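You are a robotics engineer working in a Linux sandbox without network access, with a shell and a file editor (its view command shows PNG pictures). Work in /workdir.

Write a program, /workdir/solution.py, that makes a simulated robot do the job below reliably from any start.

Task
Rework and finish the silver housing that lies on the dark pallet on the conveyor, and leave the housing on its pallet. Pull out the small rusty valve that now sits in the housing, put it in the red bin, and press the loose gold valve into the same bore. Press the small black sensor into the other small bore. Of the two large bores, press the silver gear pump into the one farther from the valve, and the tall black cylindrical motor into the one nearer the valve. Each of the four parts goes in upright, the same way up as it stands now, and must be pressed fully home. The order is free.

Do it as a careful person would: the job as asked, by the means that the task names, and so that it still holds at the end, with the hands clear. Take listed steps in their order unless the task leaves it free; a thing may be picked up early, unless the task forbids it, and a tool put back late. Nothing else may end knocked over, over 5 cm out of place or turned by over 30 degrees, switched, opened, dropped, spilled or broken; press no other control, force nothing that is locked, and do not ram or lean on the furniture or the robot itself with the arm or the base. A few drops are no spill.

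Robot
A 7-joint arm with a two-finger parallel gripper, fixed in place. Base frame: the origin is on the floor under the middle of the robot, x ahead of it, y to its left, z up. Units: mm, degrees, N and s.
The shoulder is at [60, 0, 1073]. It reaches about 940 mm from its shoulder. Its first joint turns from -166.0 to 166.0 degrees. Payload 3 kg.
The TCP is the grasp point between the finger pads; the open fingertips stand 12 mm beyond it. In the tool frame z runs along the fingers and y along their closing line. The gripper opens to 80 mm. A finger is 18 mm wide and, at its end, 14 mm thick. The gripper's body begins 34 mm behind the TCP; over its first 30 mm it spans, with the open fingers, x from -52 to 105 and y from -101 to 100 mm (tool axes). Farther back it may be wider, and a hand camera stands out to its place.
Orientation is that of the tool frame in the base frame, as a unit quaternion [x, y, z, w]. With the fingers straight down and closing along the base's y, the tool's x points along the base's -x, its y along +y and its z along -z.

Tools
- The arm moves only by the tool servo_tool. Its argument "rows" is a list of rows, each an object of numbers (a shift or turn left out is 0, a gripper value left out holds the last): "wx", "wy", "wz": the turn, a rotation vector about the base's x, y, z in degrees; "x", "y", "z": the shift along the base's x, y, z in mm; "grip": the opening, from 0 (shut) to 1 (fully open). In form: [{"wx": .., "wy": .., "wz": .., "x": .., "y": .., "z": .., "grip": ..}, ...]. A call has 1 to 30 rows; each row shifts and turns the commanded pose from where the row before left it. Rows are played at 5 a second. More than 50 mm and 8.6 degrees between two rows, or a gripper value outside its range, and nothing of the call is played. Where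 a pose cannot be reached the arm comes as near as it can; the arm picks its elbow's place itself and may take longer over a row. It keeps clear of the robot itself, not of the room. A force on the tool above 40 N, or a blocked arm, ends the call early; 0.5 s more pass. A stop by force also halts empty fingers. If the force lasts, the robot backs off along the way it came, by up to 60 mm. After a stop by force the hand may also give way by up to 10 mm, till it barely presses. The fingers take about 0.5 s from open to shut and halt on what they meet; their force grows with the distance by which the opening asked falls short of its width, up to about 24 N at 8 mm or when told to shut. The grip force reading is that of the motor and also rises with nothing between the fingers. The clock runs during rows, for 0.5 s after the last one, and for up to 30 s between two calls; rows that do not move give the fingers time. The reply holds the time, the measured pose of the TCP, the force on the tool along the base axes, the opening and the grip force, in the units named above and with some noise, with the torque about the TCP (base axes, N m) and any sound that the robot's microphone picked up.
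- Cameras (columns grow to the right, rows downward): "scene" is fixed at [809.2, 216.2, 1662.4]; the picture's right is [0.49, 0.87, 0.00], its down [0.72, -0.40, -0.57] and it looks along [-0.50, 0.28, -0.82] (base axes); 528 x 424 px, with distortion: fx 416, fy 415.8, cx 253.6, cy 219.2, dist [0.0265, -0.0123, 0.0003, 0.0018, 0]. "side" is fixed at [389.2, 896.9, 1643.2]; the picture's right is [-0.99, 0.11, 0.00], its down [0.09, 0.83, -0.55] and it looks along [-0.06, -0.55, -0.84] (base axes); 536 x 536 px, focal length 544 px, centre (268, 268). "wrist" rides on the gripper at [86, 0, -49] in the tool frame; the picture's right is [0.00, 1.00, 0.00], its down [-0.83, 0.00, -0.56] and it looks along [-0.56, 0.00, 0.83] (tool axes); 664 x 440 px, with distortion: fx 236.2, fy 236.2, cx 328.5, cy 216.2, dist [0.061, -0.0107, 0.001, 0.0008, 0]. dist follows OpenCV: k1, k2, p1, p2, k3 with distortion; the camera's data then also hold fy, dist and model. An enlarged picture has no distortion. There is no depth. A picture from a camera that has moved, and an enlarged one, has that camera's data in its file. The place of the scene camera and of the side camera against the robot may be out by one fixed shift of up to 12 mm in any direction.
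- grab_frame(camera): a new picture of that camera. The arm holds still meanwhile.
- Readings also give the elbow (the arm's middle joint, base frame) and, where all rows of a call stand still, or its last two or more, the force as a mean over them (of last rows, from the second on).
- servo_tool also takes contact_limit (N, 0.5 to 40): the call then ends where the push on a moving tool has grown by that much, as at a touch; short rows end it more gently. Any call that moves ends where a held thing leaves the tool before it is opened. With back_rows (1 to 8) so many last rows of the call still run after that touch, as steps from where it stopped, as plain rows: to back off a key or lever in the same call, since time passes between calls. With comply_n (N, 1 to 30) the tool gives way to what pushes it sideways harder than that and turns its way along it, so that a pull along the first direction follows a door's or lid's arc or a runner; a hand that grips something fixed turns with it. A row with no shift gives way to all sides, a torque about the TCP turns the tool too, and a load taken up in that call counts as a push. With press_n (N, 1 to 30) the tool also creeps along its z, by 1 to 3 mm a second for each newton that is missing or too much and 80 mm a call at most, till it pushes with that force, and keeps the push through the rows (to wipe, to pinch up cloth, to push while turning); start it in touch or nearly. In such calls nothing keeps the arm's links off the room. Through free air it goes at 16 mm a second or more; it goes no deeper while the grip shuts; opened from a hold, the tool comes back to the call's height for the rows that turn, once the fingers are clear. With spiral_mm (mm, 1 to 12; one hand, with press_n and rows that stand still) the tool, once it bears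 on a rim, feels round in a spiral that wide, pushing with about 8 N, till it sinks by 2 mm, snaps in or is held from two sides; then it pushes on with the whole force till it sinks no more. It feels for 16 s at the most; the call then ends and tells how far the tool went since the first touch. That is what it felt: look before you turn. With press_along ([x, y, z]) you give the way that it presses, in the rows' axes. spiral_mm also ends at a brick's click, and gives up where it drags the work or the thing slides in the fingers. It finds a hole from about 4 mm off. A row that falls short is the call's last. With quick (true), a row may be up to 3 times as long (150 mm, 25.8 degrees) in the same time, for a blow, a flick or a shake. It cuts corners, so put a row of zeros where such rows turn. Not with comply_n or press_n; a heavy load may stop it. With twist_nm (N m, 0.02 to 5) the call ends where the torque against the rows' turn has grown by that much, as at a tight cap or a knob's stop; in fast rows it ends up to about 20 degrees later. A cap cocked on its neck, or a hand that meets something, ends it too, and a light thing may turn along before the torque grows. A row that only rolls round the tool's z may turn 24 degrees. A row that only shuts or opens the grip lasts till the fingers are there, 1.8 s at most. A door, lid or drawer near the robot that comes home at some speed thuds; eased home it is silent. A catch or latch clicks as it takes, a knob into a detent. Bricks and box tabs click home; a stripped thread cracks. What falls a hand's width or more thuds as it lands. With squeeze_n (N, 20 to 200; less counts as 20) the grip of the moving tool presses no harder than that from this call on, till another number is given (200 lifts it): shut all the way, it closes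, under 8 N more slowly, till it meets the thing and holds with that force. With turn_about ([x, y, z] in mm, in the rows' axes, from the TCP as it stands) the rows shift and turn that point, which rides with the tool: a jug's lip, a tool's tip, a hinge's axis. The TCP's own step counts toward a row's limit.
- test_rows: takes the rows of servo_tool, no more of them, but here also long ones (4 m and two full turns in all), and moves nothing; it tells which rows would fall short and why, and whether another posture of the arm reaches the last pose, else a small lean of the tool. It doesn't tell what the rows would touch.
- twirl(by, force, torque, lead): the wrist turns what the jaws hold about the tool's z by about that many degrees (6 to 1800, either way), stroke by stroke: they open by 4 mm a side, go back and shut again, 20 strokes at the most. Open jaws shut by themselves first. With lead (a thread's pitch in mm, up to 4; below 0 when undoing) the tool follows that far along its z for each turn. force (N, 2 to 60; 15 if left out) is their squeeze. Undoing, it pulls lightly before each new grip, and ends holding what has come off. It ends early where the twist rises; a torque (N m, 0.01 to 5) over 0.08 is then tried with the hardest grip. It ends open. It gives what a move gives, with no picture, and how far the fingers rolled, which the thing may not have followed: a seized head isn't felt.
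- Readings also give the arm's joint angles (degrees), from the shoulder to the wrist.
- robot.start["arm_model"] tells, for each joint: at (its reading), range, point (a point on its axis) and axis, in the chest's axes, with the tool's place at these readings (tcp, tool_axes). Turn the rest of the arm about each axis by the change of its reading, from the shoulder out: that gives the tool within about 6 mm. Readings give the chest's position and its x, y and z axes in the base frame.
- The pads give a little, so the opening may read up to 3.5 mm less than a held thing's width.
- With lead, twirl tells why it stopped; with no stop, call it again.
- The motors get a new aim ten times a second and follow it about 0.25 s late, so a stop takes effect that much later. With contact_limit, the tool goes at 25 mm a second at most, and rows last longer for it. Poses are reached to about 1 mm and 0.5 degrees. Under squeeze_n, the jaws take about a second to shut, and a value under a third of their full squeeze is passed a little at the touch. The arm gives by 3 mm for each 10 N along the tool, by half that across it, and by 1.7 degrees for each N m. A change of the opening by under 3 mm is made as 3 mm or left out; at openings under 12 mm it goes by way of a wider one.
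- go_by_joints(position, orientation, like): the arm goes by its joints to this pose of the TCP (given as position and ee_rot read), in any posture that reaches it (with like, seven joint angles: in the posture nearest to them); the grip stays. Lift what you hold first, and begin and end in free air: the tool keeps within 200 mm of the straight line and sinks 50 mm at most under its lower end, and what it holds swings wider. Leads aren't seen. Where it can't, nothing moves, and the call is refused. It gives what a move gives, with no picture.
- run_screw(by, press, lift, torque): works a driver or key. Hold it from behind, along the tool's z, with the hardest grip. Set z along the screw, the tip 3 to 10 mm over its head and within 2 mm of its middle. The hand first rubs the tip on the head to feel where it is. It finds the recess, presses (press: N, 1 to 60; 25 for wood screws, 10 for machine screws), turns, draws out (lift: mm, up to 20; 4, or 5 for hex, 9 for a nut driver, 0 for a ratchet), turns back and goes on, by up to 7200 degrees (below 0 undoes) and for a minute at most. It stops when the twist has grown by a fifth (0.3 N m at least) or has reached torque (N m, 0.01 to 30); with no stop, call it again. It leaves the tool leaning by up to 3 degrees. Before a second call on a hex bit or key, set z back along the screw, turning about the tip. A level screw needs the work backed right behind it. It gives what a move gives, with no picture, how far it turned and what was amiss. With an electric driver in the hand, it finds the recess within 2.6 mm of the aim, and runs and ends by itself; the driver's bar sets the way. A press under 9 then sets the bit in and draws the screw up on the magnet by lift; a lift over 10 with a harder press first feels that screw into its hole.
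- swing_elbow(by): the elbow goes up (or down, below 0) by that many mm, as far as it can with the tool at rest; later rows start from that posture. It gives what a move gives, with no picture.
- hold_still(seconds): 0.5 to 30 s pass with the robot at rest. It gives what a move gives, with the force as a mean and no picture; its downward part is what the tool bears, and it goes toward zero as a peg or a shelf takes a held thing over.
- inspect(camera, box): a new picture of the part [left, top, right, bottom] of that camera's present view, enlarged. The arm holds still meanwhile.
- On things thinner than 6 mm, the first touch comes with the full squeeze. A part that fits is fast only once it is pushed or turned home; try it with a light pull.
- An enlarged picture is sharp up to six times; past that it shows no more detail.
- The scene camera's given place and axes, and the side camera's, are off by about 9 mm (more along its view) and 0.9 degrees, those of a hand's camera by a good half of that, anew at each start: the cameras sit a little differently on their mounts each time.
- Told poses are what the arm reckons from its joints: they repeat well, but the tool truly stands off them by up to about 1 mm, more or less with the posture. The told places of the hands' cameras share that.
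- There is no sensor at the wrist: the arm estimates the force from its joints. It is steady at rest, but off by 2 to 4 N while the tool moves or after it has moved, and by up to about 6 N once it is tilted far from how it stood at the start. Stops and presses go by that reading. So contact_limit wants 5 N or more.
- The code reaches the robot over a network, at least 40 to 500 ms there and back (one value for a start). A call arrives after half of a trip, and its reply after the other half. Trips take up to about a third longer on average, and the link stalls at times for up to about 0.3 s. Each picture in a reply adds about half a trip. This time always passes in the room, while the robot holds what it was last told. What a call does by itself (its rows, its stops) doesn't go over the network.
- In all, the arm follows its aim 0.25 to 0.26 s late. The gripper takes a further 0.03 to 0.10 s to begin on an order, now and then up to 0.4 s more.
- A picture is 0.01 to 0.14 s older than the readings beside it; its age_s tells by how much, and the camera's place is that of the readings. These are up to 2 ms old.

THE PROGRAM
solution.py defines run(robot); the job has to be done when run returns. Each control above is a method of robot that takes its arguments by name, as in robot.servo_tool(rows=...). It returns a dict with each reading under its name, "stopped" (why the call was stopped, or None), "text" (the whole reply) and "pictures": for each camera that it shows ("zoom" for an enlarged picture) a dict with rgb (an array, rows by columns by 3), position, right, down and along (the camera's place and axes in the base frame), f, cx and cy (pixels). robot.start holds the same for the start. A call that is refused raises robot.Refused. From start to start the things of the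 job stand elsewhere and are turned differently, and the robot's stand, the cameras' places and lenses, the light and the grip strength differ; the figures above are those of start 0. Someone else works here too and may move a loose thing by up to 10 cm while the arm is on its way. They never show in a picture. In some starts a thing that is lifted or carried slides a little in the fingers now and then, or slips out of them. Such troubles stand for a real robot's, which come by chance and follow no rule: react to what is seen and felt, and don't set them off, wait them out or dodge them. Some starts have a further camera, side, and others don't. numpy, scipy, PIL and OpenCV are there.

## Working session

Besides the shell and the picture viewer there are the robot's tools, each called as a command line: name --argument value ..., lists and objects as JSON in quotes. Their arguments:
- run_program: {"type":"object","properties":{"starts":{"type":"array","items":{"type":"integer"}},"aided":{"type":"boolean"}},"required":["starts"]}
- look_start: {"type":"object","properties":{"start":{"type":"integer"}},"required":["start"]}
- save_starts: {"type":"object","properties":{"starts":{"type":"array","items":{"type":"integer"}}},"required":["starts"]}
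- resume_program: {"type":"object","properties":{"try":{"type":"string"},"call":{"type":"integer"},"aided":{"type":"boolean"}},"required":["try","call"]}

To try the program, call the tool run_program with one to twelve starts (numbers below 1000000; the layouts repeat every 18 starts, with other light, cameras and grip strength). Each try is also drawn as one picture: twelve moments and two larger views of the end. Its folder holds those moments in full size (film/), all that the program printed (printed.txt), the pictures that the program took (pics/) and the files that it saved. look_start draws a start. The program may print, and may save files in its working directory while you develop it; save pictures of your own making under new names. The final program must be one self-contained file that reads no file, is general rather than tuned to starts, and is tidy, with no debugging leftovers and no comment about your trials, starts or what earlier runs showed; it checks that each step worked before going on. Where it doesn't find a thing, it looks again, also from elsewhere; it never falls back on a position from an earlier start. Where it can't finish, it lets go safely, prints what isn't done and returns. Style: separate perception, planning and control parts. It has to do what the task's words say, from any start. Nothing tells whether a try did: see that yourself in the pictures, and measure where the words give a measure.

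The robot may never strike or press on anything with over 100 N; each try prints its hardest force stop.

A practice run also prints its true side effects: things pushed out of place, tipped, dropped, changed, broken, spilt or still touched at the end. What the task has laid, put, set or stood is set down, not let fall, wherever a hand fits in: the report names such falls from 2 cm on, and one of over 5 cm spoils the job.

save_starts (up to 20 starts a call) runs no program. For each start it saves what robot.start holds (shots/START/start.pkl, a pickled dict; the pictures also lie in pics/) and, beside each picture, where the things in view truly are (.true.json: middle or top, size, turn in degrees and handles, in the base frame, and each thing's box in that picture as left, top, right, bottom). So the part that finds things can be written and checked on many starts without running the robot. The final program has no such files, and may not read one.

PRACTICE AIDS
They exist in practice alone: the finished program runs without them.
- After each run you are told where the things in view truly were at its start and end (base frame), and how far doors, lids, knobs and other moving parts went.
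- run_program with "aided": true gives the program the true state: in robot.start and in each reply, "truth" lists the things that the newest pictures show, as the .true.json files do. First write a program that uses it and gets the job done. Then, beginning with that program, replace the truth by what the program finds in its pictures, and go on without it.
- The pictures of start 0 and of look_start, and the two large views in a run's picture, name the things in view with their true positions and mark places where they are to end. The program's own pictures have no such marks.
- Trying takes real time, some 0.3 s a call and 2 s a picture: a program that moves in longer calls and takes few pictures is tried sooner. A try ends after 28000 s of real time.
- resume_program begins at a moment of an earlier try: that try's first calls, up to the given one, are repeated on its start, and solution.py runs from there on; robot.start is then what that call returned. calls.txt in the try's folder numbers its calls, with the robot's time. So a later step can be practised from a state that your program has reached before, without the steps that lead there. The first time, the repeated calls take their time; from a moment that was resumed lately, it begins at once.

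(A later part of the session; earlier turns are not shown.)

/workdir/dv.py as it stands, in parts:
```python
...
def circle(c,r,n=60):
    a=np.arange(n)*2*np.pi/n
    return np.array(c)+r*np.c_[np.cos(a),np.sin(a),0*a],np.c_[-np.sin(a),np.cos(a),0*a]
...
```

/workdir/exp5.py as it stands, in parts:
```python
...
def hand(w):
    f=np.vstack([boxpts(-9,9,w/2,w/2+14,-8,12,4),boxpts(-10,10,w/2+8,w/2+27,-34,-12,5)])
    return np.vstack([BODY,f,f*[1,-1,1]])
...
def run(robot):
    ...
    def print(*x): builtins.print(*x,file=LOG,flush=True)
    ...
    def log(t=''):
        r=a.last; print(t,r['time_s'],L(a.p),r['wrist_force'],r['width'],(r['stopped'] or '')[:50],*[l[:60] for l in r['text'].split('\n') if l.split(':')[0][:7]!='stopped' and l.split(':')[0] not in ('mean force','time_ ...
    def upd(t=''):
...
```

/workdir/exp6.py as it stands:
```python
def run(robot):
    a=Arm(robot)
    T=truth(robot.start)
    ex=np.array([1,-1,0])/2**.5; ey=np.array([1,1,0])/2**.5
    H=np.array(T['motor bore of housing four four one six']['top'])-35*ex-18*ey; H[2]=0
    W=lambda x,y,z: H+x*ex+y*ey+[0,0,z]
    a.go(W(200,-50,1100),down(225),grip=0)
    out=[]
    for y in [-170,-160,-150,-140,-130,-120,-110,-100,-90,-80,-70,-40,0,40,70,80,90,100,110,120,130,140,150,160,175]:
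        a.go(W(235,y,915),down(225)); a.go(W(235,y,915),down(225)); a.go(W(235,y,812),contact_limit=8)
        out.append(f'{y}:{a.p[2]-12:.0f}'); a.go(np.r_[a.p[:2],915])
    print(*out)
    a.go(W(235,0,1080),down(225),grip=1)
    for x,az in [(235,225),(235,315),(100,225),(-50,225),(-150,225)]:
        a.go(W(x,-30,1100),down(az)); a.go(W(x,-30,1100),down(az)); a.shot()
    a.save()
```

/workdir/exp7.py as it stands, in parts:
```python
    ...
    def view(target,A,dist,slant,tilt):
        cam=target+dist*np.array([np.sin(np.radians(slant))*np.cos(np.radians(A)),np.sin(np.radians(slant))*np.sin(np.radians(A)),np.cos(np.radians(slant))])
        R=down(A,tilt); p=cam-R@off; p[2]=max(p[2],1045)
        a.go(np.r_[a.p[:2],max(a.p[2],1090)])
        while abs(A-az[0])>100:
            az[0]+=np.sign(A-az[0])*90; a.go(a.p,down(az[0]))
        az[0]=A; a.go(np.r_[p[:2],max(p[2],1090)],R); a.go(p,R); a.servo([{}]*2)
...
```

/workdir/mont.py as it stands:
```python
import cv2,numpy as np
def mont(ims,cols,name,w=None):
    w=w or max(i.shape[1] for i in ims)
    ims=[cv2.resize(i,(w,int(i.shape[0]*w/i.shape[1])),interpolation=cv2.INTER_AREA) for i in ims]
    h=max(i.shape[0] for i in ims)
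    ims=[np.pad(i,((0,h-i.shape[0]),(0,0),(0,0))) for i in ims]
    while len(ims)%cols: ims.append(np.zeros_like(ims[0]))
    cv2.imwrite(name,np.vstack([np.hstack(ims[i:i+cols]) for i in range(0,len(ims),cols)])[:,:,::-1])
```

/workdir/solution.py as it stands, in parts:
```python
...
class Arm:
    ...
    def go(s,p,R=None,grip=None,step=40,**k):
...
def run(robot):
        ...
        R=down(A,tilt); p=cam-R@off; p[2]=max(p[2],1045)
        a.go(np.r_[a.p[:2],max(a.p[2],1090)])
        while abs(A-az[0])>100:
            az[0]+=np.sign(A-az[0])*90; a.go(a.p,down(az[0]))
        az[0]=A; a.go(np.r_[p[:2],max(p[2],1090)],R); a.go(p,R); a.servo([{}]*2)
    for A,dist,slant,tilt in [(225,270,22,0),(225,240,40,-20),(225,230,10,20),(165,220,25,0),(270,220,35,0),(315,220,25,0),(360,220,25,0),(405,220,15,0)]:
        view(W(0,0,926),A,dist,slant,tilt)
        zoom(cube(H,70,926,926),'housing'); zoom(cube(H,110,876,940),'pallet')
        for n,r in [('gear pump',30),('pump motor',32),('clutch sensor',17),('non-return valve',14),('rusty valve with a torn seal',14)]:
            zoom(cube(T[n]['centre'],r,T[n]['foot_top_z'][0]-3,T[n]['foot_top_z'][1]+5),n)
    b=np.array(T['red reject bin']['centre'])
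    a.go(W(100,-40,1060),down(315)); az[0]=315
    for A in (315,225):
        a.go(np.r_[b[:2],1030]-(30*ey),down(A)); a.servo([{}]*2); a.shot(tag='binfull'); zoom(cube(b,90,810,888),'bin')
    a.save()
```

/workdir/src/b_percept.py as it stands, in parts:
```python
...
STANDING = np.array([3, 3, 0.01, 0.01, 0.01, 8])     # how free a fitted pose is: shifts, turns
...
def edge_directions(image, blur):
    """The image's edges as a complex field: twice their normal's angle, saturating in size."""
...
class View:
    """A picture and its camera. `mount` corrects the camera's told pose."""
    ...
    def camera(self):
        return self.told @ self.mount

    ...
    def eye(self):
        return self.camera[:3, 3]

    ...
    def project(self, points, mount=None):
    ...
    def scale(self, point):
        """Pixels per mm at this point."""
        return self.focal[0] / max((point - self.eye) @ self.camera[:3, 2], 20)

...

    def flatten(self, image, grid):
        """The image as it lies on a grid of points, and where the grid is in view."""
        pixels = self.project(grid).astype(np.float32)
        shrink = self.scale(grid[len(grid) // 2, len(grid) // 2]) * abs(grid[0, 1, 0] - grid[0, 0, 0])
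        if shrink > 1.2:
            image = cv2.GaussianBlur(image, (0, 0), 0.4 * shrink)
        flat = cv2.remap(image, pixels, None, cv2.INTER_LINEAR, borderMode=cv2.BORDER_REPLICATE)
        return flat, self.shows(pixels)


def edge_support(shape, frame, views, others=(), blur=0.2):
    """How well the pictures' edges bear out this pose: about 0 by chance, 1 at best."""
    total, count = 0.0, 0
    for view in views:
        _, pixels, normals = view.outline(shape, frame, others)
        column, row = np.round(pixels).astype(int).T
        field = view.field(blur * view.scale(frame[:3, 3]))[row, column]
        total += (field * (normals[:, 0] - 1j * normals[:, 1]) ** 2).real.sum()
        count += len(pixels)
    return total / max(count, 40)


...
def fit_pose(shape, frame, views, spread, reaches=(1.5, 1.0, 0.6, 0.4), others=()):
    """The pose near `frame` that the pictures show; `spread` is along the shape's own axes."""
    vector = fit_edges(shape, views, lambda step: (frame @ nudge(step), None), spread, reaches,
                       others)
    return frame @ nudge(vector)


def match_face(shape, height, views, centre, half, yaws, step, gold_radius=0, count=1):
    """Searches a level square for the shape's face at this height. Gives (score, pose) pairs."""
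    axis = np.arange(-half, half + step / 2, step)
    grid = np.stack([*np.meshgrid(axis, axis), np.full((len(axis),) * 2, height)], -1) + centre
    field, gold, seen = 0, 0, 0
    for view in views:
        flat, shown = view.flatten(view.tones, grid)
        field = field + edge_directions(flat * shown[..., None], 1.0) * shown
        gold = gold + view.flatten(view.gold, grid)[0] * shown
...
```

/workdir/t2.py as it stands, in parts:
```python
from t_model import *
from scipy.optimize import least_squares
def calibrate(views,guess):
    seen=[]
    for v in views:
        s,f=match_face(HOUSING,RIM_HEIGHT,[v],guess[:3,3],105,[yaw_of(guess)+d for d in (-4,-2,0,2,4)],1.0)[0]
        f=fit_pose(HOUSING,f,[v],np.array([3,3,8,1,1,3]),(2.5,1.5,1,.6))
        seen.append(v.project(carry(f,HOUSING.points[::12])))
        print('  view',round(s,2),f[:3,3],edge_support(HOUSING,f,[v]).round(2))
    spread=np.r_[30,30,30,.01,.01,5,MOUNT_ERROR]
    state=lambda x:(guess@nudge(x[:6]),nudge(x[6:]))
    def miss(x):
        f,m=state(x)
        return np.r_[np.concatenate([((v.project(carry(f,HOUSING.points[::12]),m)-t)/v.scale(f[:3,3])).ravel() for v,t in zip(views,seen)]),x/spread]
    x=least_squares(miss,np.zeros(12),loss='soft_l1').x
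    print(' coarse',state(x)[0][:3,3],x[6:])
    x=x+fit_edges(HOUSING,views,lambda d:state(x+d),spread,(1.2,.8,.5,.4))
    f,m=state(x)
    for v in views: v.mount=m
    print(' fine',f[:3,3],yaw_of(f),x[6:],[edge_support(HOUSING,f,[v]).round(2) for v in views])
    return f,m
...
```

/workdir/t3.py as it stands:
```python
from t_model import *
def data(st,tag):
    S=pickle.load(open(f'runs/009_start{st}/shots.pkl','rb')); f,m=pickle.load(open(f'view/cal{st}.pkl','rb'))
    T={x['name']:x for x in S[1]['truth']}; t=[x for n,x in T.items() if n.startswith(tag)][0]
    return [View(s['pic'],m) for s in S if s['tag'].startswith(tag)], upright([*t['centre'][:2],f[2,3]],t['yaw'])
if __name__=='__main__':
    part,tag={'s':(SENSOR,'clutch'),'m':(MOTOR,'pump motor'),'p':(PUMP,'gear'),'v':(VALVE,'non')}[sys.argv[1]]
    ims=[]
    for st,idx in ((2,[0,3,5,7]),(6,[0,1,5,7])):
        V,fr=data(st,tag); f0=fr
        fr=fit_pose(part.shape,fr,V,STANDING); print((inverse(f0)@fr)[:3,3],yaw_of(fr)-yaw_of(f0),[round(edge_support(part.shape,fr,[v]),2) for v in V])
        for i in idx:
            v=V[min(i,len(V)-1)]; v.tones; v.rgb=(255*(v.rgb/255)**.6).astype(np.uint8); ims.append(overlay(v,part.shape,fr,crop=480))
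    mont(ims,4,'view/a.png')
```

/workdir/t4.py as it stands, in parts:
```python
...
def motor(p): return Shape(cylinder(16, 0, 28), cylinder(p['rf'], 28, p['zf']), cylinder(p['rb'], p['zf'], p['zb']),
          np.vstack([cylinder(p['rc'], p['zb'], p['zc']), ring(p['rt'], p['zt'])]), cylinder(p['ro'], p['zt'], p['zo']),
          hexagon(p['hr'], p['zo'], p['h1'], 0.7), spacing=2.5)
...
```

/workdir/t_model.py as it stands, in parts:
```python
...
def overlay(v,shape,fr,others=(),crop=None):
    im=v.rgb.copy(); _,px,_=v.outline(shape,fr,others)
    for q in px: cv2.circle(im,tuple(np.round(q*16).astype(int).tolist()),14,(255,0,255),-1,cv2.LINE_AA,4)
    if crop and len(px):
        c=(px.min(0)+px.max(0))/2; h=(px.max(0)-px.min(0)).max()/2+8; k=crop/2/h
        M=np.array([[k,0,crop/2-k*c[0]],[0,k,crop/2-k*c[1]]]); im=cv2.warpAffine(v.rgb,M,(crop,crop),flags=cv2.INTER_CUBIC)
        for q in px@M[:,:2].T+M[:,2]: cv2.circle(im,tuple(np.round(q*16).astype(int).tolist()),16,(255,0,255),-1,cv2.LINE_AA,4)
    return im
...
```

```bash
cd /workdir && export OMP_NUM_THREADS=1 OPENBLAS_NUM_THREADS=1; cat > src/a_model.py <<'E'
"""Reworks a hydraulic housing: swaps its valve and fits the sensor, the pump and the motor.

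The file has five parts: geometry and models, perception, planning, control and the job.
Lengths are in mm, angles in degrees and forces in N. A pose is a 4 x 4 matrix.
"""
import itertools
from dataclasses import dataclass, field
from functools import cached_property, lru_cache

import cv2
import numpy as np
from scipy.optimize import least_squares, minimize
from scipy.spatial import ConvexHull
from scipy.spatial.transform import Rotation

# ======================================================================================
# Geometry and models
# ======================================================================================

UP = np.array([0.0, 0.0, 1.0])


def pose(position=(0, 0, 0), turn=(0, 0, 0)):
    """The pose with this origin, turned by this rotation vector."""
    result = np.eye(4)
    result[:3, :3] = Rotation.from_rotvec(np.array(turn, float), degrees=True).as_matrix()
    result[:3, 3] = position
    return result


def upright(position, yaw=0.0):
    return pose(position, (0, 0, yaw))


def carry(frame, points):
    return np.asarray(points, float) @ frame[:3, :3].T + frame[:3, 3]


def inverse(frame):
    return np.linalg.inv(frame)


def shifted(frame, by):
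    result = frame.copy()
    result[:3, 3] += by
    return result


def at_height(frame, z):
    return shifted(frame, UP * (z - frame[2, 3]))


def gap(first, second):
    return float(np.linalg.norm(first[:3, 3] - second[:3, 3]))


def bearing(vector):
    return float(np.degrees(np.arctan2(vector[1], vector[0])))


def yaw_of(frame):
    return bearing(frame[:3, 0])


def lean_of(frame):
    return float(np.degrees(np.arccos(np.clip(frame[2, 2], -1, 1))))


def turn_between(start, end):
    return Rotation.from_matrix(end[:3, :3] @ start[:3, :3].T).as_rotvec(degrees=True)


def wrap(angle, low=-180.0):
    return (angle - low) % 360.0 + low


def ring(radius, z, sides=24, centre=(0, 0)):
    angle = np.arange(sides) * 2 * np.pi / sides
    return np.c_[centre[0] + radius * np.cos(angle), centre[1] + radius * np.sin(angle),
                 np.full(sides, z)]


def cylinder(radius, bottom, top, sides=24, centre=(0, 0)):
    return np.vstack([ring(radius, bottom, sides, centre), ring(radius, top, sides, centre)])


def block(xs, ys, zs):
    return np.array(list(itertools.product(xs, ys, zs)), float)


def bevelled_block(half_x, half_y, bottom, top, bevel):
    x, y = (-half_x, half_x), (-half_y, half_y)
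    inner_x, inner_y = (bevel - half_x, half_x - bevel), (bevel - half_y, half_y - bevel)
    inner_z = (bottom + bevel, top - bevel)
    return np.vstack([block(x, inner_y, inner_z), block(inner_x, y, inner_z),
                      block(inner_x, inner_y, (bottom, top))])


def hexagon(radius, bottom, top, bevel):
    return np.vstack([cylinder(radius - bevel, bottom, top, 6),
                      cylinder(radius, bottom + bevel, top - bevel, 6)])


def surface_points(solids, spacing):
    """Points spread over the faces of convex solids, with all their corners."""
    points = []
    for corners in solids:
        for triangle in corners[ConvexHull(corners).simplices]:
            count = int(np.linalg.norm(np.ptp(triangle, axis=0)) / spacing) + 2
            shares = block(*[np.linspace(0, 1, count)] * 2, (0,))
            shares[:, 2] = 1 - shares.sum(1)
            points.append(shares[shares[:, 2] > -1e-9] @ triangle)
    points = np.vstack(points)
    _, kept = np.unique(np.round(points / spacing), axis=0, return_index=True)
    return np.vstack([points[kept], *solids])


class Shape:
    """How a thing looks that is made of convex solids, each given by its corners."""

    CREASE = np.cos(np.radians(25))

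    def __init__(self, *solids, spacing=1.5):
        self.corners = np.vstack(solids)
        self.planes, samples = [], []
        for corners in solids:
            hull = ConvexHull(corners)
            self.planes.append(np.unique(hull.equations.round(5), axis=0))
            samples.extend(self._edge_samples(hull, spacing))
        self.points, self.tangents, self.left, self.right = map(np.array, zip(*samples))
        self.creased = (self.left * self.right).sum(1) < self.CREASE

    @staticmethod
    def _edge_samples(hull, spacing):
        normals = hull.equations[:, :3]
        for facet, neighbours in enumerate(hull.neighbors):
            for corner, other in enumerate(neighbours):
                if other > facet and normals[facet] @ normals[other] < 0.9999:
                    start, end = hull.points[np.delete(hull.simplices[facet], corner)]
                    length = np.linalg.norm(end - start)
                    count = max(1, int(length / spacing))
                    for share in (np.arange(count) + 0.5) / count:
                        yield (start + share * (end - start), (end - start) / length,
                               normals[facet], normals[other])

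    def hides(self, points, eye):
        """Which of the points lie behind the shape as seen from the eye (shape's frame)."""
        hidden = np.zeros(len(points), bool)
        for planes in self.planes:
            outside = points @ planes[:, :3].T + planes[:, 3] + 0.2
            rate = (eye - points) @ planes[:, :3].T
            share = -outside / np.where(np.abs(rate) < 1e-9, 1e-9, rate)
            enters = np.where(rate < 0, share, 0).max(1).clip(0)
            leaves = np.where(rate >= 0, share, 1).min(1).clip(None, 1)
            hidden |= enters < leaves
        return hidden

    def outline(self, eye):
        """Points and tangents of the creases and silhouettes that show from the eye."""
        sight = eye - self.points
        left, right = (sight * self.left).sum(1) > 0, (sight * self.right).sum(1) > 0
        shows = np.flatnonzero((left != right) | (left & self.creased))
        shows = shows[~self.hides(self.points[shows], eye)]
        return self.points[shows], self.tangents[shows]

    def layers(self):
        """The level edges that show from above, as (height, points, tangents) for each height."""
        points, tangents = self.outline(1e4 * UP)
        heights = np.where(np.abs(tangents[:, 2]) < 0.1, np.round(points[:, 2]), np.nan)
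        groups = [heights == height for height in np.unique(heights[np.isfinite(heights)])]
        return [(points[group, 2].mean(), points[group], tangents[group]) for group in groups]


class Rims(Shape):
    """The ring faces of the housing's bores: its only edges that are matched."""

    def __init__(self, bores):
        super().__init__(*[cylinder(bore.outer, 0, RIM_HEIGHT, centre=bore.centre)
                           for bore in bores], spacing=50)
        circles = [(bore.centre, radius) for bore in bores for radius in (bore.inner, bore.outer)]
        self.points = np.vstack([ring(radius, RIM_HEIGHT, int(3 * radius), centre)
                                 for centre, radius in circles])
        self.tangents = np.vstack([np.cross(UP, ring(1, 0, int(3 * radius)))
                                   for _, radius in circles])

    def outline(self, eye):
        return self.points, self.tangents


@dataclass(frozen=True)
class Bore:
    """A bore in the housing's frame, whose origin is the middle of the housing's underside."""
    centre: tuple
    inner: float
    outer: float


@dataclass(frozen=True, eq=False)
class Part:
    """A part in its own frame: the origin is the middle of its foot, and z is its axis."""
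    name: str
    shape: Shape
    stem_radius: float
    radius: float          # of the head, which is all that stands above the stem
    height: float
    period: float          # it looks alike after this turn about its axis
    closings: range        # the directions along which the fingers may close on it
    width: float           # between the fingers
    tip_heights: tuple     # how far over its foot the fingertips may end, best first


RIM_HEIGHT = 50.0
STEM_LENGTH = 28.0
SEAT_HEIGHT = RIM_HEIGHT - STEM_LENGTH
SMALL_BORES = (Bore((58.0, -34.0), 9.2, 14.0), Bore((0.0, -36.0), 9.2, 14.0))
LARGE_BORES = (Bore((-45.0, 5.0), 21.2, 29.9), Bore((35.0, 18.0), 18.2, 26.9))
HOUSING = Rims(SMALL_BORES + LARGE_BORES)

VALVE_SHAPE = Shape(cylinder(7, 0, 28), cylinder(7.5, 8, 10), cylinder(7.5, 21.3, 23.3),
                    hexagon(11.55, 28, 42.8, 1.2), cylinder(3, 42, 43), spacing=1.0)
SENSOR_SHAPE = Shape(cylinder(6.8, 0, 29), cylinder(7.4, 17.5, 19.3),
                     bevelled_block(11, 10, 28.5, 48.6, 4), hexagon(4.9, 48.6, 52.5, 0.9),
                     bevelled_block(6, 4, 35, 43.5, 1.2) + (0, -10, 0), spacing=1.0)
PUMP_SHAPE = Shape(cylinder(19, 0, 28), np.vstack([cylinder(30.5, 28, 35), ring(29.5, 36)]),
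                   bevelled_block(24.6, 21, 37, 72.3, 7.1), cylinder(11.7, 72.3, 74.5),
                   hexagon(7.5, 74.5, 81.5, 0.9),
                   *[cylinder(3.6, 71, 74.5, 12, (x, y)) for x in (-16, 16) for y in (-13, 13)])
MOTOR_SHAPE = Shape(cylinder(16, 0, 28), cylinder(30.8, 28, 39.7), cylinder(28.8, 39.7, 97.3),
                    np.vstack([cylinder(29.3, 97.3, 107), ring(26.5, 113.3)]),
                    cylinder(11, 113.3, 118.5), hexagon(7.5, 118.5, 126.2, 0.7), spacing=2.5)

OLD_VALVE = Part("rusty valve", VALVE_SHAPE, 7, 11.6, 43, 60, range(30, 360, 60), 20, (30,))
VALVE = Part("gold valve", VALVE_SHAPE, 7, 11.6, 43, 60, range(30, 360, 60), 20, (30,))
SENSOR = Part("sensor", SENSOR_SHAPE, 7, 14, 53, 180, range(0, 360, 90), 21, (30, 36))
PUMP = Part("gear pump", PUMP_SHAPE, 19, 31, 82, 180, range(0, 360, 90), 60, (44, 54))
MOTOR = Part("motor", MOTOR_SHAPE, 16, 32, 127, 60, range(0, 360, 15), 60, (87, 96))
NEW_PARTS = (VALVE, SENSOR, PUMP, MOTOR)
E
python - <<'E'
s=open('/workdir/src/b_percept.py').read()
i=s.index('def match_face')
s=s[:i]+'''def match_layers(layers, views, centre, half, yaws, step, count=1):
    """Searches a level square for a pattern of level edges. Gives the best (score, pose) pairs."""
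    axis = np.arange(-half, half + step / 2, step)
    grid = np.stack([*np.meshgrid(axis, axis), np.zeros((len(axis),) * 2)], -1) + centre
    size = cv2.getOptimalDFTSize(len(axis) + int(60 / step))
    spectra = []
    for height, _, _ in layers:
        edges, seen = zip(*[view.level_edges(grid + height * UP) for view in views])
        edges = sum(edges) / np.maximum(sum(seen), min(len(views), 1.5))
        spectra.append(fft2(edges.astype(np.complex64), (size, size)))
    best, best_yaw = np.full(grid.shape[:2], -1.0), np.zeros(grid.shape[:2])
    for yaw in yaws:
        spin, product = np.exp(1j * np.radians(yaw)), 0
        for spectrum, (_, points, tangents) in zip(spectra, layers):
            spots = (points[:, 0] + 1j * points[:, 1]) * spin / step
            kernel = np.zeros((size, size), np.complex64)
            np.add.at(kernel, (np.round(spots.imag).astype(int), np.round(spots.real).astype(int)),
                      -((tangents[:, 0] + 1j * tangents[:, 1]) * spin) ** 2)
            product = product + spectrum * fft2(kernel).conj()
        score = ifft2(product).real[:len(axis), :len(axis)]
        best_yaw[score > best] = yaw
        best = np.maximum(best, score)
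    best /= sum(len(points) for _, points, _ in layers)
    found = []
    for _ in range(count):
        row, column = np.unravel_index(best.argmax(), best.shape)
        found.append((best[row, column], upright(grid[row, column], best_yaw[row, column])))
        cv2.circle(best, (int(column), int(row)), int(10 / step), -1, -1)
    return found
'''
i=s.index('    def flatten'); j=s.index('def edge_support')
s=s[:i]+'''    def level_edges(self, grid):
        """The picture's edges as they lie on a level grid of points, and where that is in view."""
        pixels = self.project(grid).astype(np.float32)
        cell = self.scale(grid[len(grid) // 2, len(grid) // 2]) * (grid[0, 1, 0] - grid[0, 0, 0])
        image = cv2.GaussianBlur(self.tones, (0, 0), 0.4 * cell) if cell > 1.2 else self.tones
        flat = cv2.remap(image, pixels, None, cv2.INTER_LINEAR, borderMode=cv2.BORDER_REPLICATE)
        shown = self.shows(pixels)
        return edge_directions(flat * shown[..., None], 1.0) * shown, shown


'''+s[j:]
open('/workdir/src/b_percept.py','w').write(s)
s=open('/workdir/src/a_model.py').read()
s=s.replace("from scipy.optimize","from scipy.fft import fft2, ifft2\nfrom scipy.optimize")
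open('/workdir/src/a_model.py','w').write(s)
E
cat > t6.py <<'E'
from t_model import *
for p in NEW_PARTS: print(p.name,[(round(h,1),len(q)) for h,q,_ in p.shape.layers()])
for st in (2,6):
    S=pickle.load(open(f'runs/009_start{st}/shots.pkl','rb')); f,m=pickle.load(open(f'view/cal{st}.pkl','rb'))
    V=[View(s['pic'],m) for s in S if s['tag']=='pallet']
    for sub in ([0],[2],[0,5],[2,3,5]):
      print('--',st,sub)
      for p in NEW_PARTS:
        t=time.time()
        r=match_layers(p.shape.layers(),[V[i] for i in sub],f[:3,3],190,np.arange(0,p.period,10),1.0,3)
        print('  ',p.name,[(round(float(s),2),*(inverse(f)@g)[:2,3].round().astype(int).tolist()) for s,g in r],round(time.time()-t,1))
E
python t6.py
```

```text
gold valve [(np.float64(41.6), 66), (np.float64(42.9), 84)]
sensor [(np.float64(42.3), 17), (np.float64(43.5), 15), (np.float64(44.6), 72), (np.float64(48.6), 52), (np.float64(52.0), 44)]
gear pump [(np.float64(35.0), 120), (np.float64(36.0), 120), (np.float64(65.2), 106), (np.float64(72.3), 58), (np.float64(74.5), 96), (np.float64(80.6), 26), (np.float64(81.5), 24)]
motor [(np.float64(39.7), 72), (np.float64(107.0), 72), (np.float64(113.3), 48), (np.float64(118.5), 24), (np.float64(125.8), 26)]
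-- 2 [0]
   gold valve [(0.75, 80, 94), (0.64, -92, -93), (0.51, 0, -34)] 0.1
   sensor [(0.53, 12, 111), (0.48, -91, -95), (0.39, 32, 5)] 0.2
   gear pump [(0.55, -80, -95), (0.32, -47, 11), (0.31, -79, 96)] 0.3
   motor [(0.37, -78, 88), (0.29, -69, -96), (0.24, -58, -96)] 0.1
-- 2 [2]
   gold valve [(0.81, 0, -37), (0.65, 80, 94), (0.64, -94, -105)] 0.1
   sensor [(0.58, 13, 110), (0.48, 0, -38), (0.47, 31, 11)] 0.2
   gear pump [(0.54, -79, -96), (0.29, 37, 20), (0.28, -49, 0)] 0.3
   motor [(0.3, -78, 88), (0.29, -79, -97), (0.26, -42, -8)] 0.1
-- 2 [0, 5]
   gold valve [(0.69, 80, 94), (0.47, -1, -35), (0.39, 12, 114)] 0.1
   sensor [(0.52, 12, 111), (0.35, -1, -37), (0.35, 80, 91)] 0.3
   gear pump [(0.47, -79, -95), (0.27, -46, 4), (0.26, -54, 15)] 0.4
   motor [(0.26, -81, 95), (0.21, -74, 87), (0.2, -69, -96)] 0.2
-- 2 [2, 3, 5]
   gold valve [(0.66, 79, 95), (0.63, 1, -37), (0.34, 14, 115)] 0.1
   sensor [(0.51, 12, 111), (0.44, -1, -37), (0.28, 77, 90)] 0.4
   gear pump [(0.43, -79, -95), (0.23, -54, -8), (0.22, -81, 98)] 0.5
   motor [(0.23, -78, 89), (0.19, -84, 97), (0.18, -50, -8)] 0.3
-- 6 [0]
   gold valve [(0.68, 80, 95), (0.53, -92, -92), (0.53, 25, 114)] 0.1
   sensor [(0.46, 25, 110), (0.41, -89, 88), (0.4, -90, -94)] 0.2
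   gear pump [(0.52, -80, -96), (0.37, -47, 11), (0.3, -78, 96)] 0.3
   motor [(0.35, -78, 88), (0.28, -71, -98), (0.24, -59, -98)] 0.1
-- 6 [2]
   gold valve [(0.77, 0, -37), (0.62, 25, 114), (0.6, 80, 94)] 0.1
   sensor [(0.49, 23, 111), (0.45, 0, -38), (0.45, 31, 11)] 0.2
   gear pump [(0.52, -79, -95), (0.27, -38, -4), (0.26, -50, 1)] 0.3
   motor [(0.34, -77, 90), (0.27, -39, -12), (0.24, -46, 6)] 0.1
-- 6 [0, 5]
   gold valve [(0.67, 80, 94), (0.47, 0, -37), (0.47, 25, 114)] 0.1
   sensor [(0.48, 23, 111), (0.36, -1, -35), (0.36, 80, 91)] 0.3
   gear pump [(0.45, -78, -96), (0.27, -46, 3), (0.26, -54, 15)] 0.4
   motor [(0.26, -79, 88), (0.22, -84, 97), (0.19, -18, 70)] 0.2
-- 6 [2, 3, 5]
   gold valve [(0.63, 80, 94), (0.61, 0, -37), (0.48, 25, 114)] 0.1
   sensor [(0.48, 23, 111), (0.44, -1, -37), (0.29, 78, 91)] 0.4
   gear pump [(0.44, -79, -95), (0.22, -56, -8), (0.22, -82, 98)] 0.5
   motor [(0.29, -79, 95), (0.17, -77, 85), (0.16, -49, -11)] 0.3
```

```bash
cd /workdir && export OMP_NUM_THREADS=1 OPENBLAS_NUM_THREADS=1; cat > t7.py <<'E'
from t_model import *
import json
for st in range(18):
    d=pickle.load(open(f'shots/{st}/start.pkl','rb'))
    seen={}
    for c in d['pictures']:
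        for t in json.load(open(f'shots/{st}/pics/000_{c}.true.json'))['things']: seen[t['name']]=t
    H=np.array(seen['valve-fitted housing']['centre'])
    o=''
    for c,p in d['pictures'].items():
        v=View(p); ray=v.camera[:3,2]; mid=v.eye+ray*(876-v.eye[2])/ray[2]; t=time.time()
        r=match_layers(HOUSING.layers(),[v],mid,500,range(0,360,5),2.0,3)
        o+=f' | {c} '+' '.join(f'{s:.2f}/{np.linalg.norm(g[:2,3]-H[:2]):.0f}/{yaw_of(g):.0f}' for s,g in r[:2])
    print(st,o,round(time.time()-t,1))
E
python t7.py
cat > t8.py <<'E'
from t3 import *
def binshape(p):
    x,y,w,H,h,k=p['x'],p['y'],p['w'],p['H'],p['h'],p['k']
    side=np.vstack([block((-x,x),(y-w,y),(0,h)),block((-k,x),(y-w,y),(H,))])
    return Shape(side,side*(1,-1,1),block((x-w,x),(-y,y),(0,H)),block((-x,w-x),(-y,y),(0,h)),block((-x,x),(-y,y),(0,3.5)),spacing=4)
P=dict(x=85,y=55,w=3,H=78,h=42,k=50)
D=[]
for st in (2,6):
    S=pickle.load(open(f'runs/009_start{st}/shots.pkl','rb')); f,m=pickle.load(open(f'view/cal{st}.pkl','rb'))
    t=[x for x in S[-1]['truth'] if x['name'].startswith('red')][0]
    V=[View(s['pic'],m) for s in S if s['tag']=='bin']
    s=binshape(P); c=[fit_pose(s,upright([*t['centre'][:2],810],t['yaw']+a),V,STANDING,(3,2,1)) for a in (90,-90)]
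    print([edge_support(s,g,V,blur=1) for g in c],[g[:3,3] for g in c],t); D.append([V,max(c,key=lambda g:edge_support(s,g,V,blur=1))])
def score(P,blur):
    s=binshape(P); return np.mean([edge_support(s,f,V,blur=blur) for V,f in D])
for step,blur in ((2,2),(1,1),(.5,.6),(.5,.6)):
    s=binshape(P)
    for d in D: d[1]=fit_pose(s,d[1],d[0],STANDING)
    best=score(P,blur)
    for k in P:
        for sg in (1,-1):
            while True:
                Q=dict(P); Q[k]+=sg*step
                try: sc=score(Q,blur)
                except Exception: break
                if sc>best+1e-3: P,best=Q,sc
                else: break
    print(round(best,3),P)
mont([overlay(v,binshape(P),f,crop=480) for V,f in D for v in V],4,'view/a.png')
E
python t8.py
```

```text
0  | scene 0.75/16/-45 0.51/33/135 | wrist 0.47/6/-45 0.34/27/135 | side 0.77/11/-45 0.57/78/55 0.3
1  | scene 0.49/2/-45 0.38/100/-100 | wrist 0.61/3/-45 0.37/17/135 | side 0.77/18/-45 0.51/7/130 0.3
2  | scene 0.76/11/-45 0.50/71/-135 | wrist 0.59/1/-45 0.35/10/-35 | side 0.82/17/-45 0.48/39/140 0.3
3  | scene 0.43/43/-45 0.42/120/10 | wrist 0.52/7/-45 0.35/165/55 | side 0.65/10/-45 0.40/27/145 0.3
4  | scene 0.44/27/-45 0.37/90/65 | wrist 0.22/232/-100 0.22/769/-65 | side 0.74/4/-45 0.60/65/45 0.3
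5  | scene 0.72/8/-45 0.45/106/-30 | wrist 0.46/14/-45 0.35/3/-45 | side 0.45/46/-45 0.34/39/75 0.3
6  | scene 0.77/8/-45 0.53/19/135 | wrist 0.49/8/-45 0.36/67/60 | side 0.51/10/-45 0.39/53/-125 0.3
[np.float64(0.8591493941944818), np.float64(0.5803631265637242)] [array([682.7 , 250.75, 810.  ]), array([681.24, 251.58, 810.  ])] {'name': 'red reject bin', 'centre': [682.0, 251.0, 849.0], 'size': [110.0, 170.0, 78.0], 'yaw': 61.0, 'tilt': 0, 'foot_top_z': [810.0, 888.0]}
[np.float64(0.8085807808189418), np.float64(0.45948563331112424)] [array([456.72, 413.52, 810.  ]), array([456.64, 413.38, 810.  ])] {'name': 'red reject bin', 'centre': [457.0, 413.0, 849.0], 'size': [110.0, 170.0, 78.0], 'yaw': 132.0, 'tilt': 0, 'foot_top_z': [810.0, 888.0]}
0.815 {'x': 85, 'y': 55, 'w': 1, 'H': 78, 'h': 40, 'k': 50}
0.875 {'x': 85, 'y': 55, 'w': 1, 'H': 78, 'h': 40, 'k': 50}
0.89 {'x': 85, 'y': 55, 'w': 0.5, 'H': 77.5, 'h': 40, 'k': 50}
0.89 {'x': 85, 'y': 55, 'w': 0.5, 'H': 77.5, 'h': 40, 'k': 50}Traceback (most recent call last):
  File "/workdir/t7.py", line 8, in <module>
    H=np.array(seen['valve-fitted housing']['centre'])
               ~~~~^^^^^^^^^^^^^^^^^^^^^^^^
KeyError: 'valve-fitted housing'
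```

View /workdir/view/a.png

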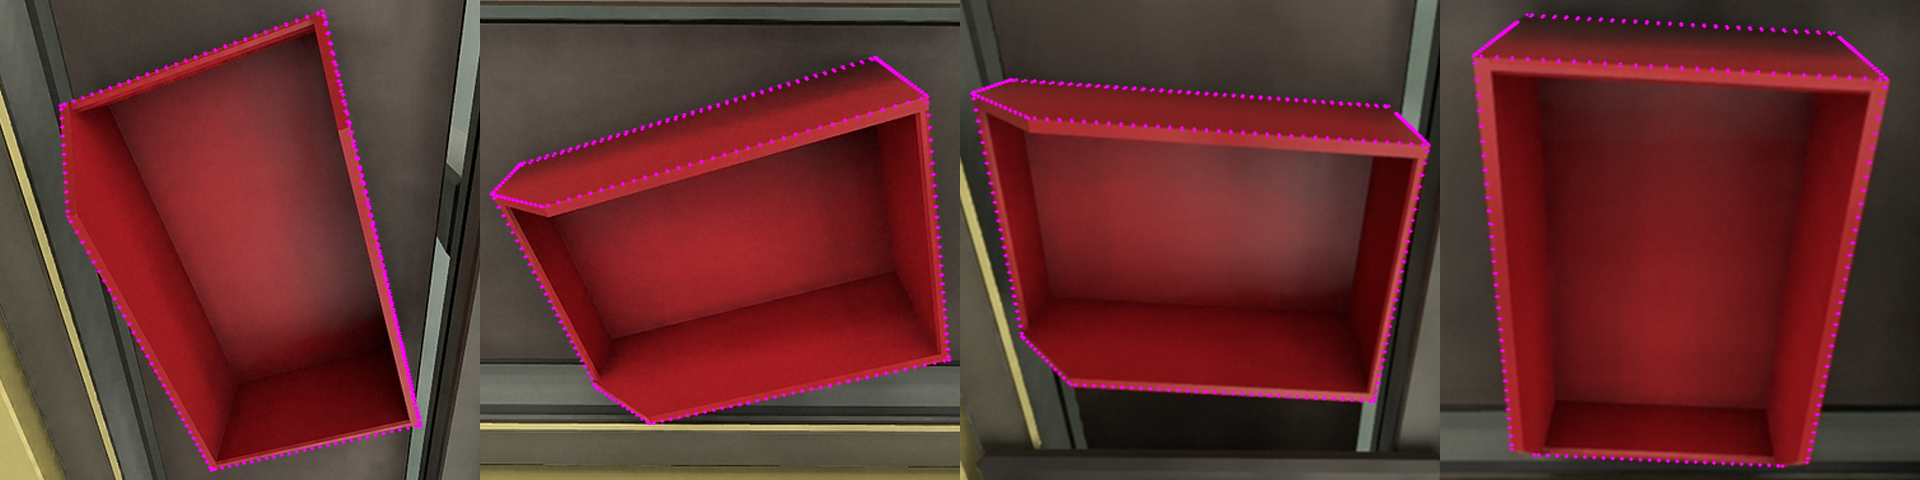

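```bash
cd /workdir && export OMP_NUM_THREADS=1 OPENBLAS_NUM_THREADS=1; sed -i "s/H=np.array(seen\['valve-fitted housing'\]\['centre'\])/H=np.array(seen['motor bore of housing four four one six']['top'])-[37.5,-12,0]/; s/range(18)/range(7,18)/" t7.py; python t7.py; python - <<'E'
import pickle
from mont import mont
mont([pickle.load(open(f'shots/{s}/start.pkl','rb'))['pictures'][c]['rgb'] for c in('scene',) for s in (3,4,7,12)],4,'view/a.png')
E
```

```text
7  | scene 0.62/16/-45 0.39/69/65 | wrist 0.36/25/-45 0.29/73/-115 | side 0.73/18/-45 0.51/15/135 0.3
8  | scene 0.52/12/-45 0.38/41/-125 | wrist 0.26/267/-45 0.25/302/35 | side 0.74/14/-45 0.54/78/50 0.3
9  | scene 0.79/41/-45 0.55/43/135 | wrist 0.45/8/-45 0.34/27/135 | side 0.78/8/-45 0.55/78/-20 0.3
10  | scene 0.51/9/-45 0.33/94/-115 | wrist 0.24/276/5 0.23/907/-90 | side 0.82/6/-45 0.61/76/55 0.3
11  | scene 0.53/10/-45 0.37/72/75 | wrist 0.56/11/-45 0.35/14/135 | side 0.58/10/-45 0.36/42/-105 0.3
12  | scene 0.51/24/-45 0.37/24/-125 | wrist 0.22/803/0 0.22/302/80 | side 0.52/8/-45 0.34/27/135 0.3
13  | scene 0.52/10/-45 0.39/68/60 | wrist 0.25/339/-150 0.24/876/-145 | side 0.75/19/-45 0.42/20/135 0.3
14  | scene 0.49/19/-45 0.37/135/15 | wrist 0.24/92/120 0.22/363/105 | side 0.69/37/-45 0.40/109/150 0.3
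15  | scene 0.63/23/-45 0.39/82/65 | wrist 0.26/523/0 0.24/477/30 | side 0.54/14/-45 0.41/143/15 0.3
16  | scene 0.53/23/-45 0.35/162/95 | wrist 0.43/0/-45 0.36/10/-45 | side 0.76/10/-45 0.55/19/140 0.3
17  | scene 0.45/10/-45 0.36/98/-105 | wrist 0.25/474/-50 0.24/444/-150 | side 0.48/12/-45 0.38/37/135 0.3
```

View /workdir/view/a.png

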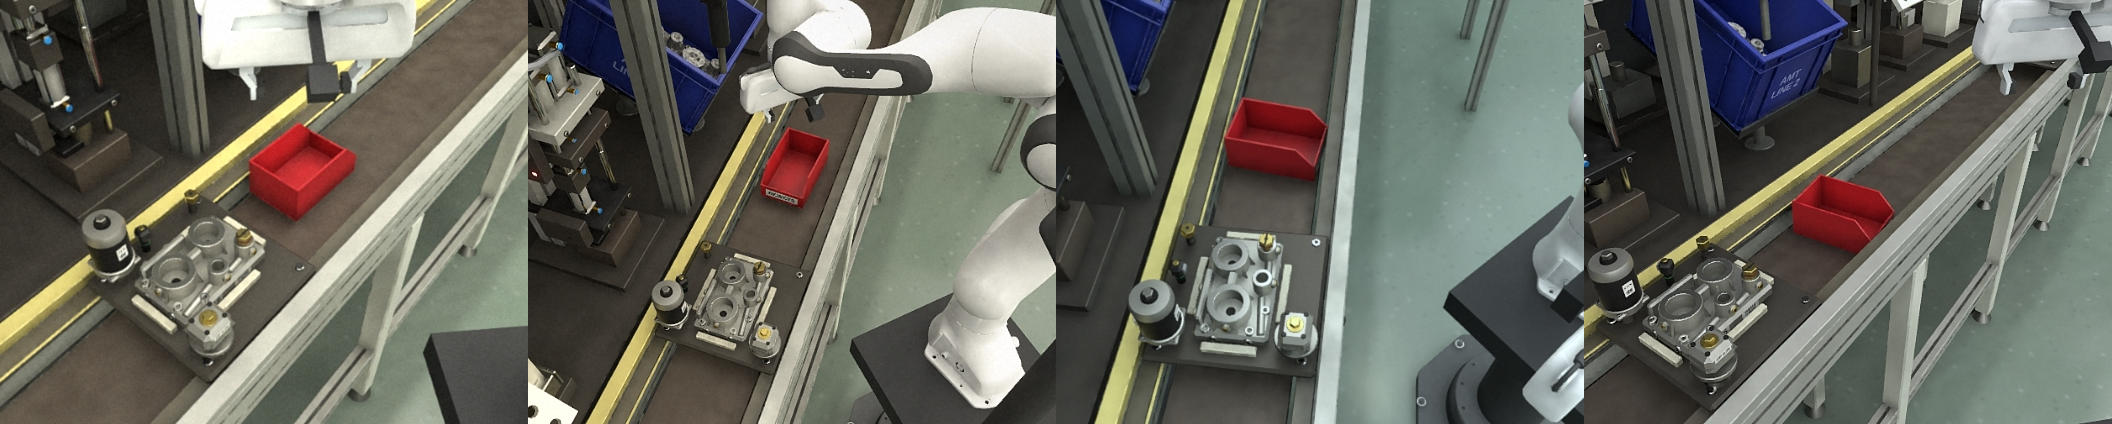

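```bash
cd /workdir && cat >> src/a_model.py <<'E'
ALL_PARTS = (MOTOR, PUMP, SENSOR, OLD_VALVE, VALVE)

# The bin's frame has its origin in the middle of its underside and its low front towards -x.
BIN = Shape(np.vstack([block((-85, 85), (-55, 55), (0, 40)), block((-50, 85), (-55, 55), (78,))]),
            spacing=4)
BIN_FLOOR = 3.5

# The hand, in the tool's frame.
FULL_OPENING = 80.0
FINGERTIP = 12.0
FINGER_HALF_WIDTH = 9.0
HAND_CAMERA = np.array([86.0, 0.0, -49.0])
HAND_BODY = (block((-21, 21), (-102, 102), (-110, -34)), block((-52, -29), (-25, 25), (-82, -45)),
             block((78, 110), (-15, 15), (-84, -49)), block((28, 85), (-6, 6), (-100, -68)))
WRIST = (cylinder(46, -200, -105, 12), cylinder(56, -280, -160, 12))


def fingers(opening):
    """The solids of both fingers: a pad and a shank each."""
    half = opening / 2
    pad = block((-9, 9), (half, half + 14), (-8, FINGERTIP))
    shank = np.vstack([block((-9, 9), (half + 1, half + 15), (-8,)),
                       block((-10.5, 10.5), (half + 1, half + 27), (-34, -24))])
    return [pad, shank, pad * (1, -1, 1), shank * (1, -1, 1)]


@dataclass(frozen=True)
class Column:
    """An upright obstacle over a rectangle that is widened all round by `rounding`."""
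    frame: np.ndarray
    half: tuple
    top: float
    rounding: float = 0.0
    bottom: float = -1e4


def slab(frame, xs, ys, top, bottom=-1e4):
    """The column between these limits in an upright frame."""
    middle = frame @ pose((np.mean(xs), np.mean(ys), 0))
    return Column(middle, (np.ptp(xs) / 2, np.ptp(ys) / 2), frame[2, 3] + top, 0.0,
                  frame[2, 3] + bottom)


def footprint(part, frame):
    """The column that a standing or lying part takes up."""
    top = carry(frame, part.shape.corners)[:, 2].max()
    if lean_of(frame) < 15:
        return Column(upright(carry(frame, (0, 0, STEM_LENGTH))), (0, 0), top, part.radius)
    middle = upright(carry(frame, (0, 0, part.height / 2)), bearing(frame[:3, 2]))
    return Column(middle, (part.height / 2, part.radius), top)


# The conveyor's frame has its origin under the housing, x along the line and y away from the robot.
USUAL_HEIGHTS = (876, 836, 916, 796, 956)       # of the pallet's top, in the order searched
PALLET_HALF = (120, 125)
TRAY_DEPTH = 66
LINE = (-2000, 2000)


@dataclass
class World:
    """Where things were last seen. A part that is held or lost is not among `parts`."""
    housing: np.ndarray
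    parts: dict = field(default_factory=dict)
    bin: np.ndarray = None
    bores: dict = field(default_factory=dict)
    done: set = field(default_factory=set)

    @property
    def conveyor(self):
        place, yaw = self.housing[:3, 3], yaw_of(self.housing)
        return upright(place, yaw + 90 * round(wrap(bearing(place) - 90 - yaw) / 90))

    def seat(self, bore):
        """The pose of a part that is home in this bore."""
        return self.housing @ pose((*bore.centre, SEAT_HEIGHT))

    def assign_bores(self, valve_bore):
        nearer, farther = sorted(LARGE_BORES, key=lambda bore: gap(self.seat(bore),
                                                                   self.seat(valve_bore)))
        other, = (bore for bore in SMALL_BORES if bore != valve_bore)
        self.bores = {OLD_VALVE: valve_bore, VALVE: valve_bore, SENSOR: other, PUMP: farther,
                      MOTOR: nearer}

    def in_bore(self, part):
        if part not in self.parts or part not in self.bores:
            return False
        aside = self.parts[part][:2, 3] - self.seat(self.bores[part])[:2, 3]
        return np.linalg.norm(aside) < 4 and lean_of(self.parts[part]) < 15

    def in_bin(self, point):
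        return self.bin is not None and all(np.abs(carry(inverse(self.bin), point)[:2]) < (82, 52))

    def supports(self):
        """The level tops on which a thing can rest."""
        line = self.conveyor
        x, y = PALLET_HALF
        return [slab(line, (-x, x), (-y, y), 0), slab(line, LINE, (-90, 90), -TRAY_DEPTH),
                slab(line, LINE, (-130, -90), -16), slab(line, LINE, (90, 140), -16),
                slab(line, LINE, (-165, -130), 0), slab(line, LINE, (140, 400), 24),
                slab(self.housing, (-85, 85), (-55, 55), 40)]

    def fixtures(self):
        """All that stands on the conveyor besides the parts."""
        columns = self.supports() + [slab(self.housing, (-100, 100), (-72, 72), 12)]
        columns += [Column(self.seat(bore), (0, 0), self.housing[2, 3] + RIM_HEIGHT, bore.outer)
                    for bore in SMALL_BORES + LARGE_BORES]
        if self.bin is not None:
            columns += [slab(self.bin, (-85, 85), (-55, -50), 78),
                        slab(self.bin, (-85, 85), (50, 55), 78),
                        slab(self.bin, (80, 85), (-55, 55), 78),
                        slab(self.bin, (-85, -80), (-55, 55), 42)]
        return columns

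    def machinery(self):
        """What rises behind the conveyor or hangs over it."""
        line = self.conveyor
        return [slab(line, LINE, (240, 1000), 1000), slab(line, (170, 2000), (195, 1000), 1000),
                slab(line, (270, 360), (100, 200), 1000, 330)]

    def obstacles(self, but=None):
        return self.fixtures() + [footprint(part, frame) for part, frame in self.parts.items()
                                  if part is not but]

    def blockers(self, but=None):
        """The shapes that may hide a thing, with their poses."""
        shapes = [(part.shape, frame) for part, frame in self.parts.items() if part is not but]
        return shapes if but is HOUSING else shapes + [(HOUSING, self.housing)]


class Setback(Exception):
    """A step did not go as planned; the job goes on from a fresh look."""
E
cat > src/b_percept.py <<'E'


# ======================================================================================
# Perception: from pictures to poses
# ======================================================================================

SURE = 0.4                 # edge support from which a pose counts as seen
# How far a fitted pose may stray from its guess: three shifts, then three turns.
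STANDING = np.array([3, 3, 0.01, 0.01, 0.01, 8])
LYING = np.array([4, 4, 4, 8, 8, 20])
MOUNT_ERROR = np.array([5, 5, 12, 0.7, 0.7, 0.7])
NO_SHIFT = np.zeros((1, 3))


def nudge(step):
    return pose(step[:3], step[3:6])


def level_shifts(reach, step):
    return block(*[np.arange(-reach, reach + step / 2, step)] * 2, (0,))


def camera_pose(picture):
    result = np.eye(4)
    result[:3] = np.column_stack([picture[key] for key in ("right", "down", "along", "position")])
    return result


def edge_directions(image, blur):
    """The image's edges as a complex field: twice their normal's angle, saturating in size."""
    smooth = cv2.GaussianBlur(image, (0, 0), blur)
    gradient = cv2.Sobel(smooth, cv2.CV_32F, 1, 0) + 1j * cv2.Sobel(smooth, cv2.CV_32F, 0, 1)
    energy = (np.abs(gradient) ** 2).sum(2)
    floor = max(4 * np.median(energy[energy > 0]) if energy.any() else 0, 0.05 / blur ** 2)
    return ((gradient ** 2).sum(2) / (energy + floor)).astype(np.complex64)


class Lens:
    """A camera's geometry. `mount` corrects its told pose; `blockers` may stand in its way."""

    def __init__(self, picture, told, mount, blockers=()):
        self.size = np.array(picture["rgb"].shape[1::-1])
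        self.focal = np.array([picture["f"], picture.get("fy", picture["f"])])
        self.centre = np.array([picture["cx"], picture["cy"]])
        self.distortion = np.array(picture.get("dist", np.zeros(5)), float)
        self.told, self.mount, self.blockers = told, mount, blockers

    @property
    def camera(self):
        return self.told @ self.mount

    @property
    def eye(self):
        return self.camera[:3, 3]

    def project(self, points, mount=None):
        camera = self.camera if mount is None else self.told @ mount
        local = (np.asarray(points, float) - camera[:3, 3]) @ camera[:3, :3]
        x, y = np.moveaxis(np.clip(local[..., :2] / local[..., 2:].clip(1), -1.7, 1.7), -1, 0)
        k1, k2, p1, p2, k3 = self.distortion
        r2 = x * x + y * y
        radial = 1 + r2 * (k1 + r2 * (k2 + r2 * k3))
        bent = np.stack([x * radial + 2 * p1 * x * y + p2 * (r2 + 2 * x * x),
                         y * radial + p1 * (r2 + 2 * y * y) + 2 * p2 * x * y], -1)
        return self.centre + self.focal * bent

    def on_level(self, pixel, z):
        """The point at height z that shows at this pixel."""
        flat = ((np.array(pixel, float) - self.centre) / self.focal).reshape(1, 1, 2)
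        ray = self.camera[:3, :3] @ np.append(cv2.undistortPoints(flat, np.eye(3),
                                                                  self.distortion), 1)
        return self.eye + ray * (z - self.eye[2]) / min(ray[2], -0.1)

    def scale(self, point):
        """Pixels per mm at this point."""
        return self.focal[0] / max((point - self.eye) @ self.camera[:3, 2], 20)

    def shows(self, pixels):
        return ((pixels > 2) & (pixels < self.size - 3)).all(-1)

    def outline(self, shape, frame, others=()):
        """The shape's edge points that show here (shape's frame), their pixels and normals."""
        points, tangents = shape.outline(carry(inverse(frame), self.eye))
        placed = carry(frame, points)
        pixels = self.project(placed)
        along = self.project(carry(frame, points + 0.1 * tangents)) - pixels
        length = np.linalg.norm(along, axis=1)
        keep = self.shows(pixels) & (length > 0.03 * self.scale(frame[:3, 3]))
        for blocker, place in (*self.blockers, *others):
            back = inverse(place)
            keep &= ~blocker.hides(carry(back, placed), carry(back, self.eye))
        return points[keep], pixels[keep], along[keep, ::-1] * (-1, 1) / length[keep, None]

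    def share_in_view(self, shape, frame, others=()):
        whole, _ = shape.outline(carry(inverse(frame), self.eye))
        return len(self.outline(shape, frame, others)[0]) / max(len(whole), 1)


class View(Lens):
    """A picture with the geometry of its camera."""

    def __init__(self, picture, mount, blockers=()):
        super().__init__(picture, camera_pose(picture), mount, blockers)
        self.rgb = picture["rgb"]
        self.tones = np.log(self.rgb.astype(np.float32) + 25)
        self._fields = {}

    @cached_property
    def smooth(self):
        return cv2.GaussianBlur(self.tones, (0, 0), 0.9)

    def edges(self, blur):
        blur = max(0.8, round(2 * blur) / 2)
        if blur not in self._fields:
            self._fields[blur] = edge_directions(self.tones, blur)
        return self._fields[blur]

    def edges_near(self, pixels, normals, reach):
        """For each pixel the best edge within reach along its normal, and whether there is one."""
        steps = np.arange(-np.ceil(reach) - 1, np.ceil(reach) + 1.1, 0.5)
        profile = 0
        for aside in (-1.5, 0, 1.5):
            start = pixels + aside * normals[:, ::-1] * (-1, 1)
            line = (start[:, None] + steps[:, None] * normals[:, None]).astype(np.float32)
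            profile = profile + cv2.remap(self.smooth, line, None, cv2.INTER_LINEAR,
                                          borderMode=cv2.BORDER_REPLICATE) / 3
        slope = 2 * np.linalg.norm(np.gradient(profile, axis=1), axis=2)
        peaks = (slope[:, 1:-1] >= slope[:, :-2]) & (slope[:, 1:-1] > slope[:, 2:])
        merit = peaks * np.sqrt(slope[:, 1:-1]) * np.exp(-0.5 * (steps[1:-1] / reach) ** 2)
        best = merit.argmax(1) + 1
        found = (merit.max(1) > 0) & (slope[np.arange(len(pixels)), best] > 0.03)
        return pixels + steps[best, None] * normals, found

    def level_edges(self, grid):
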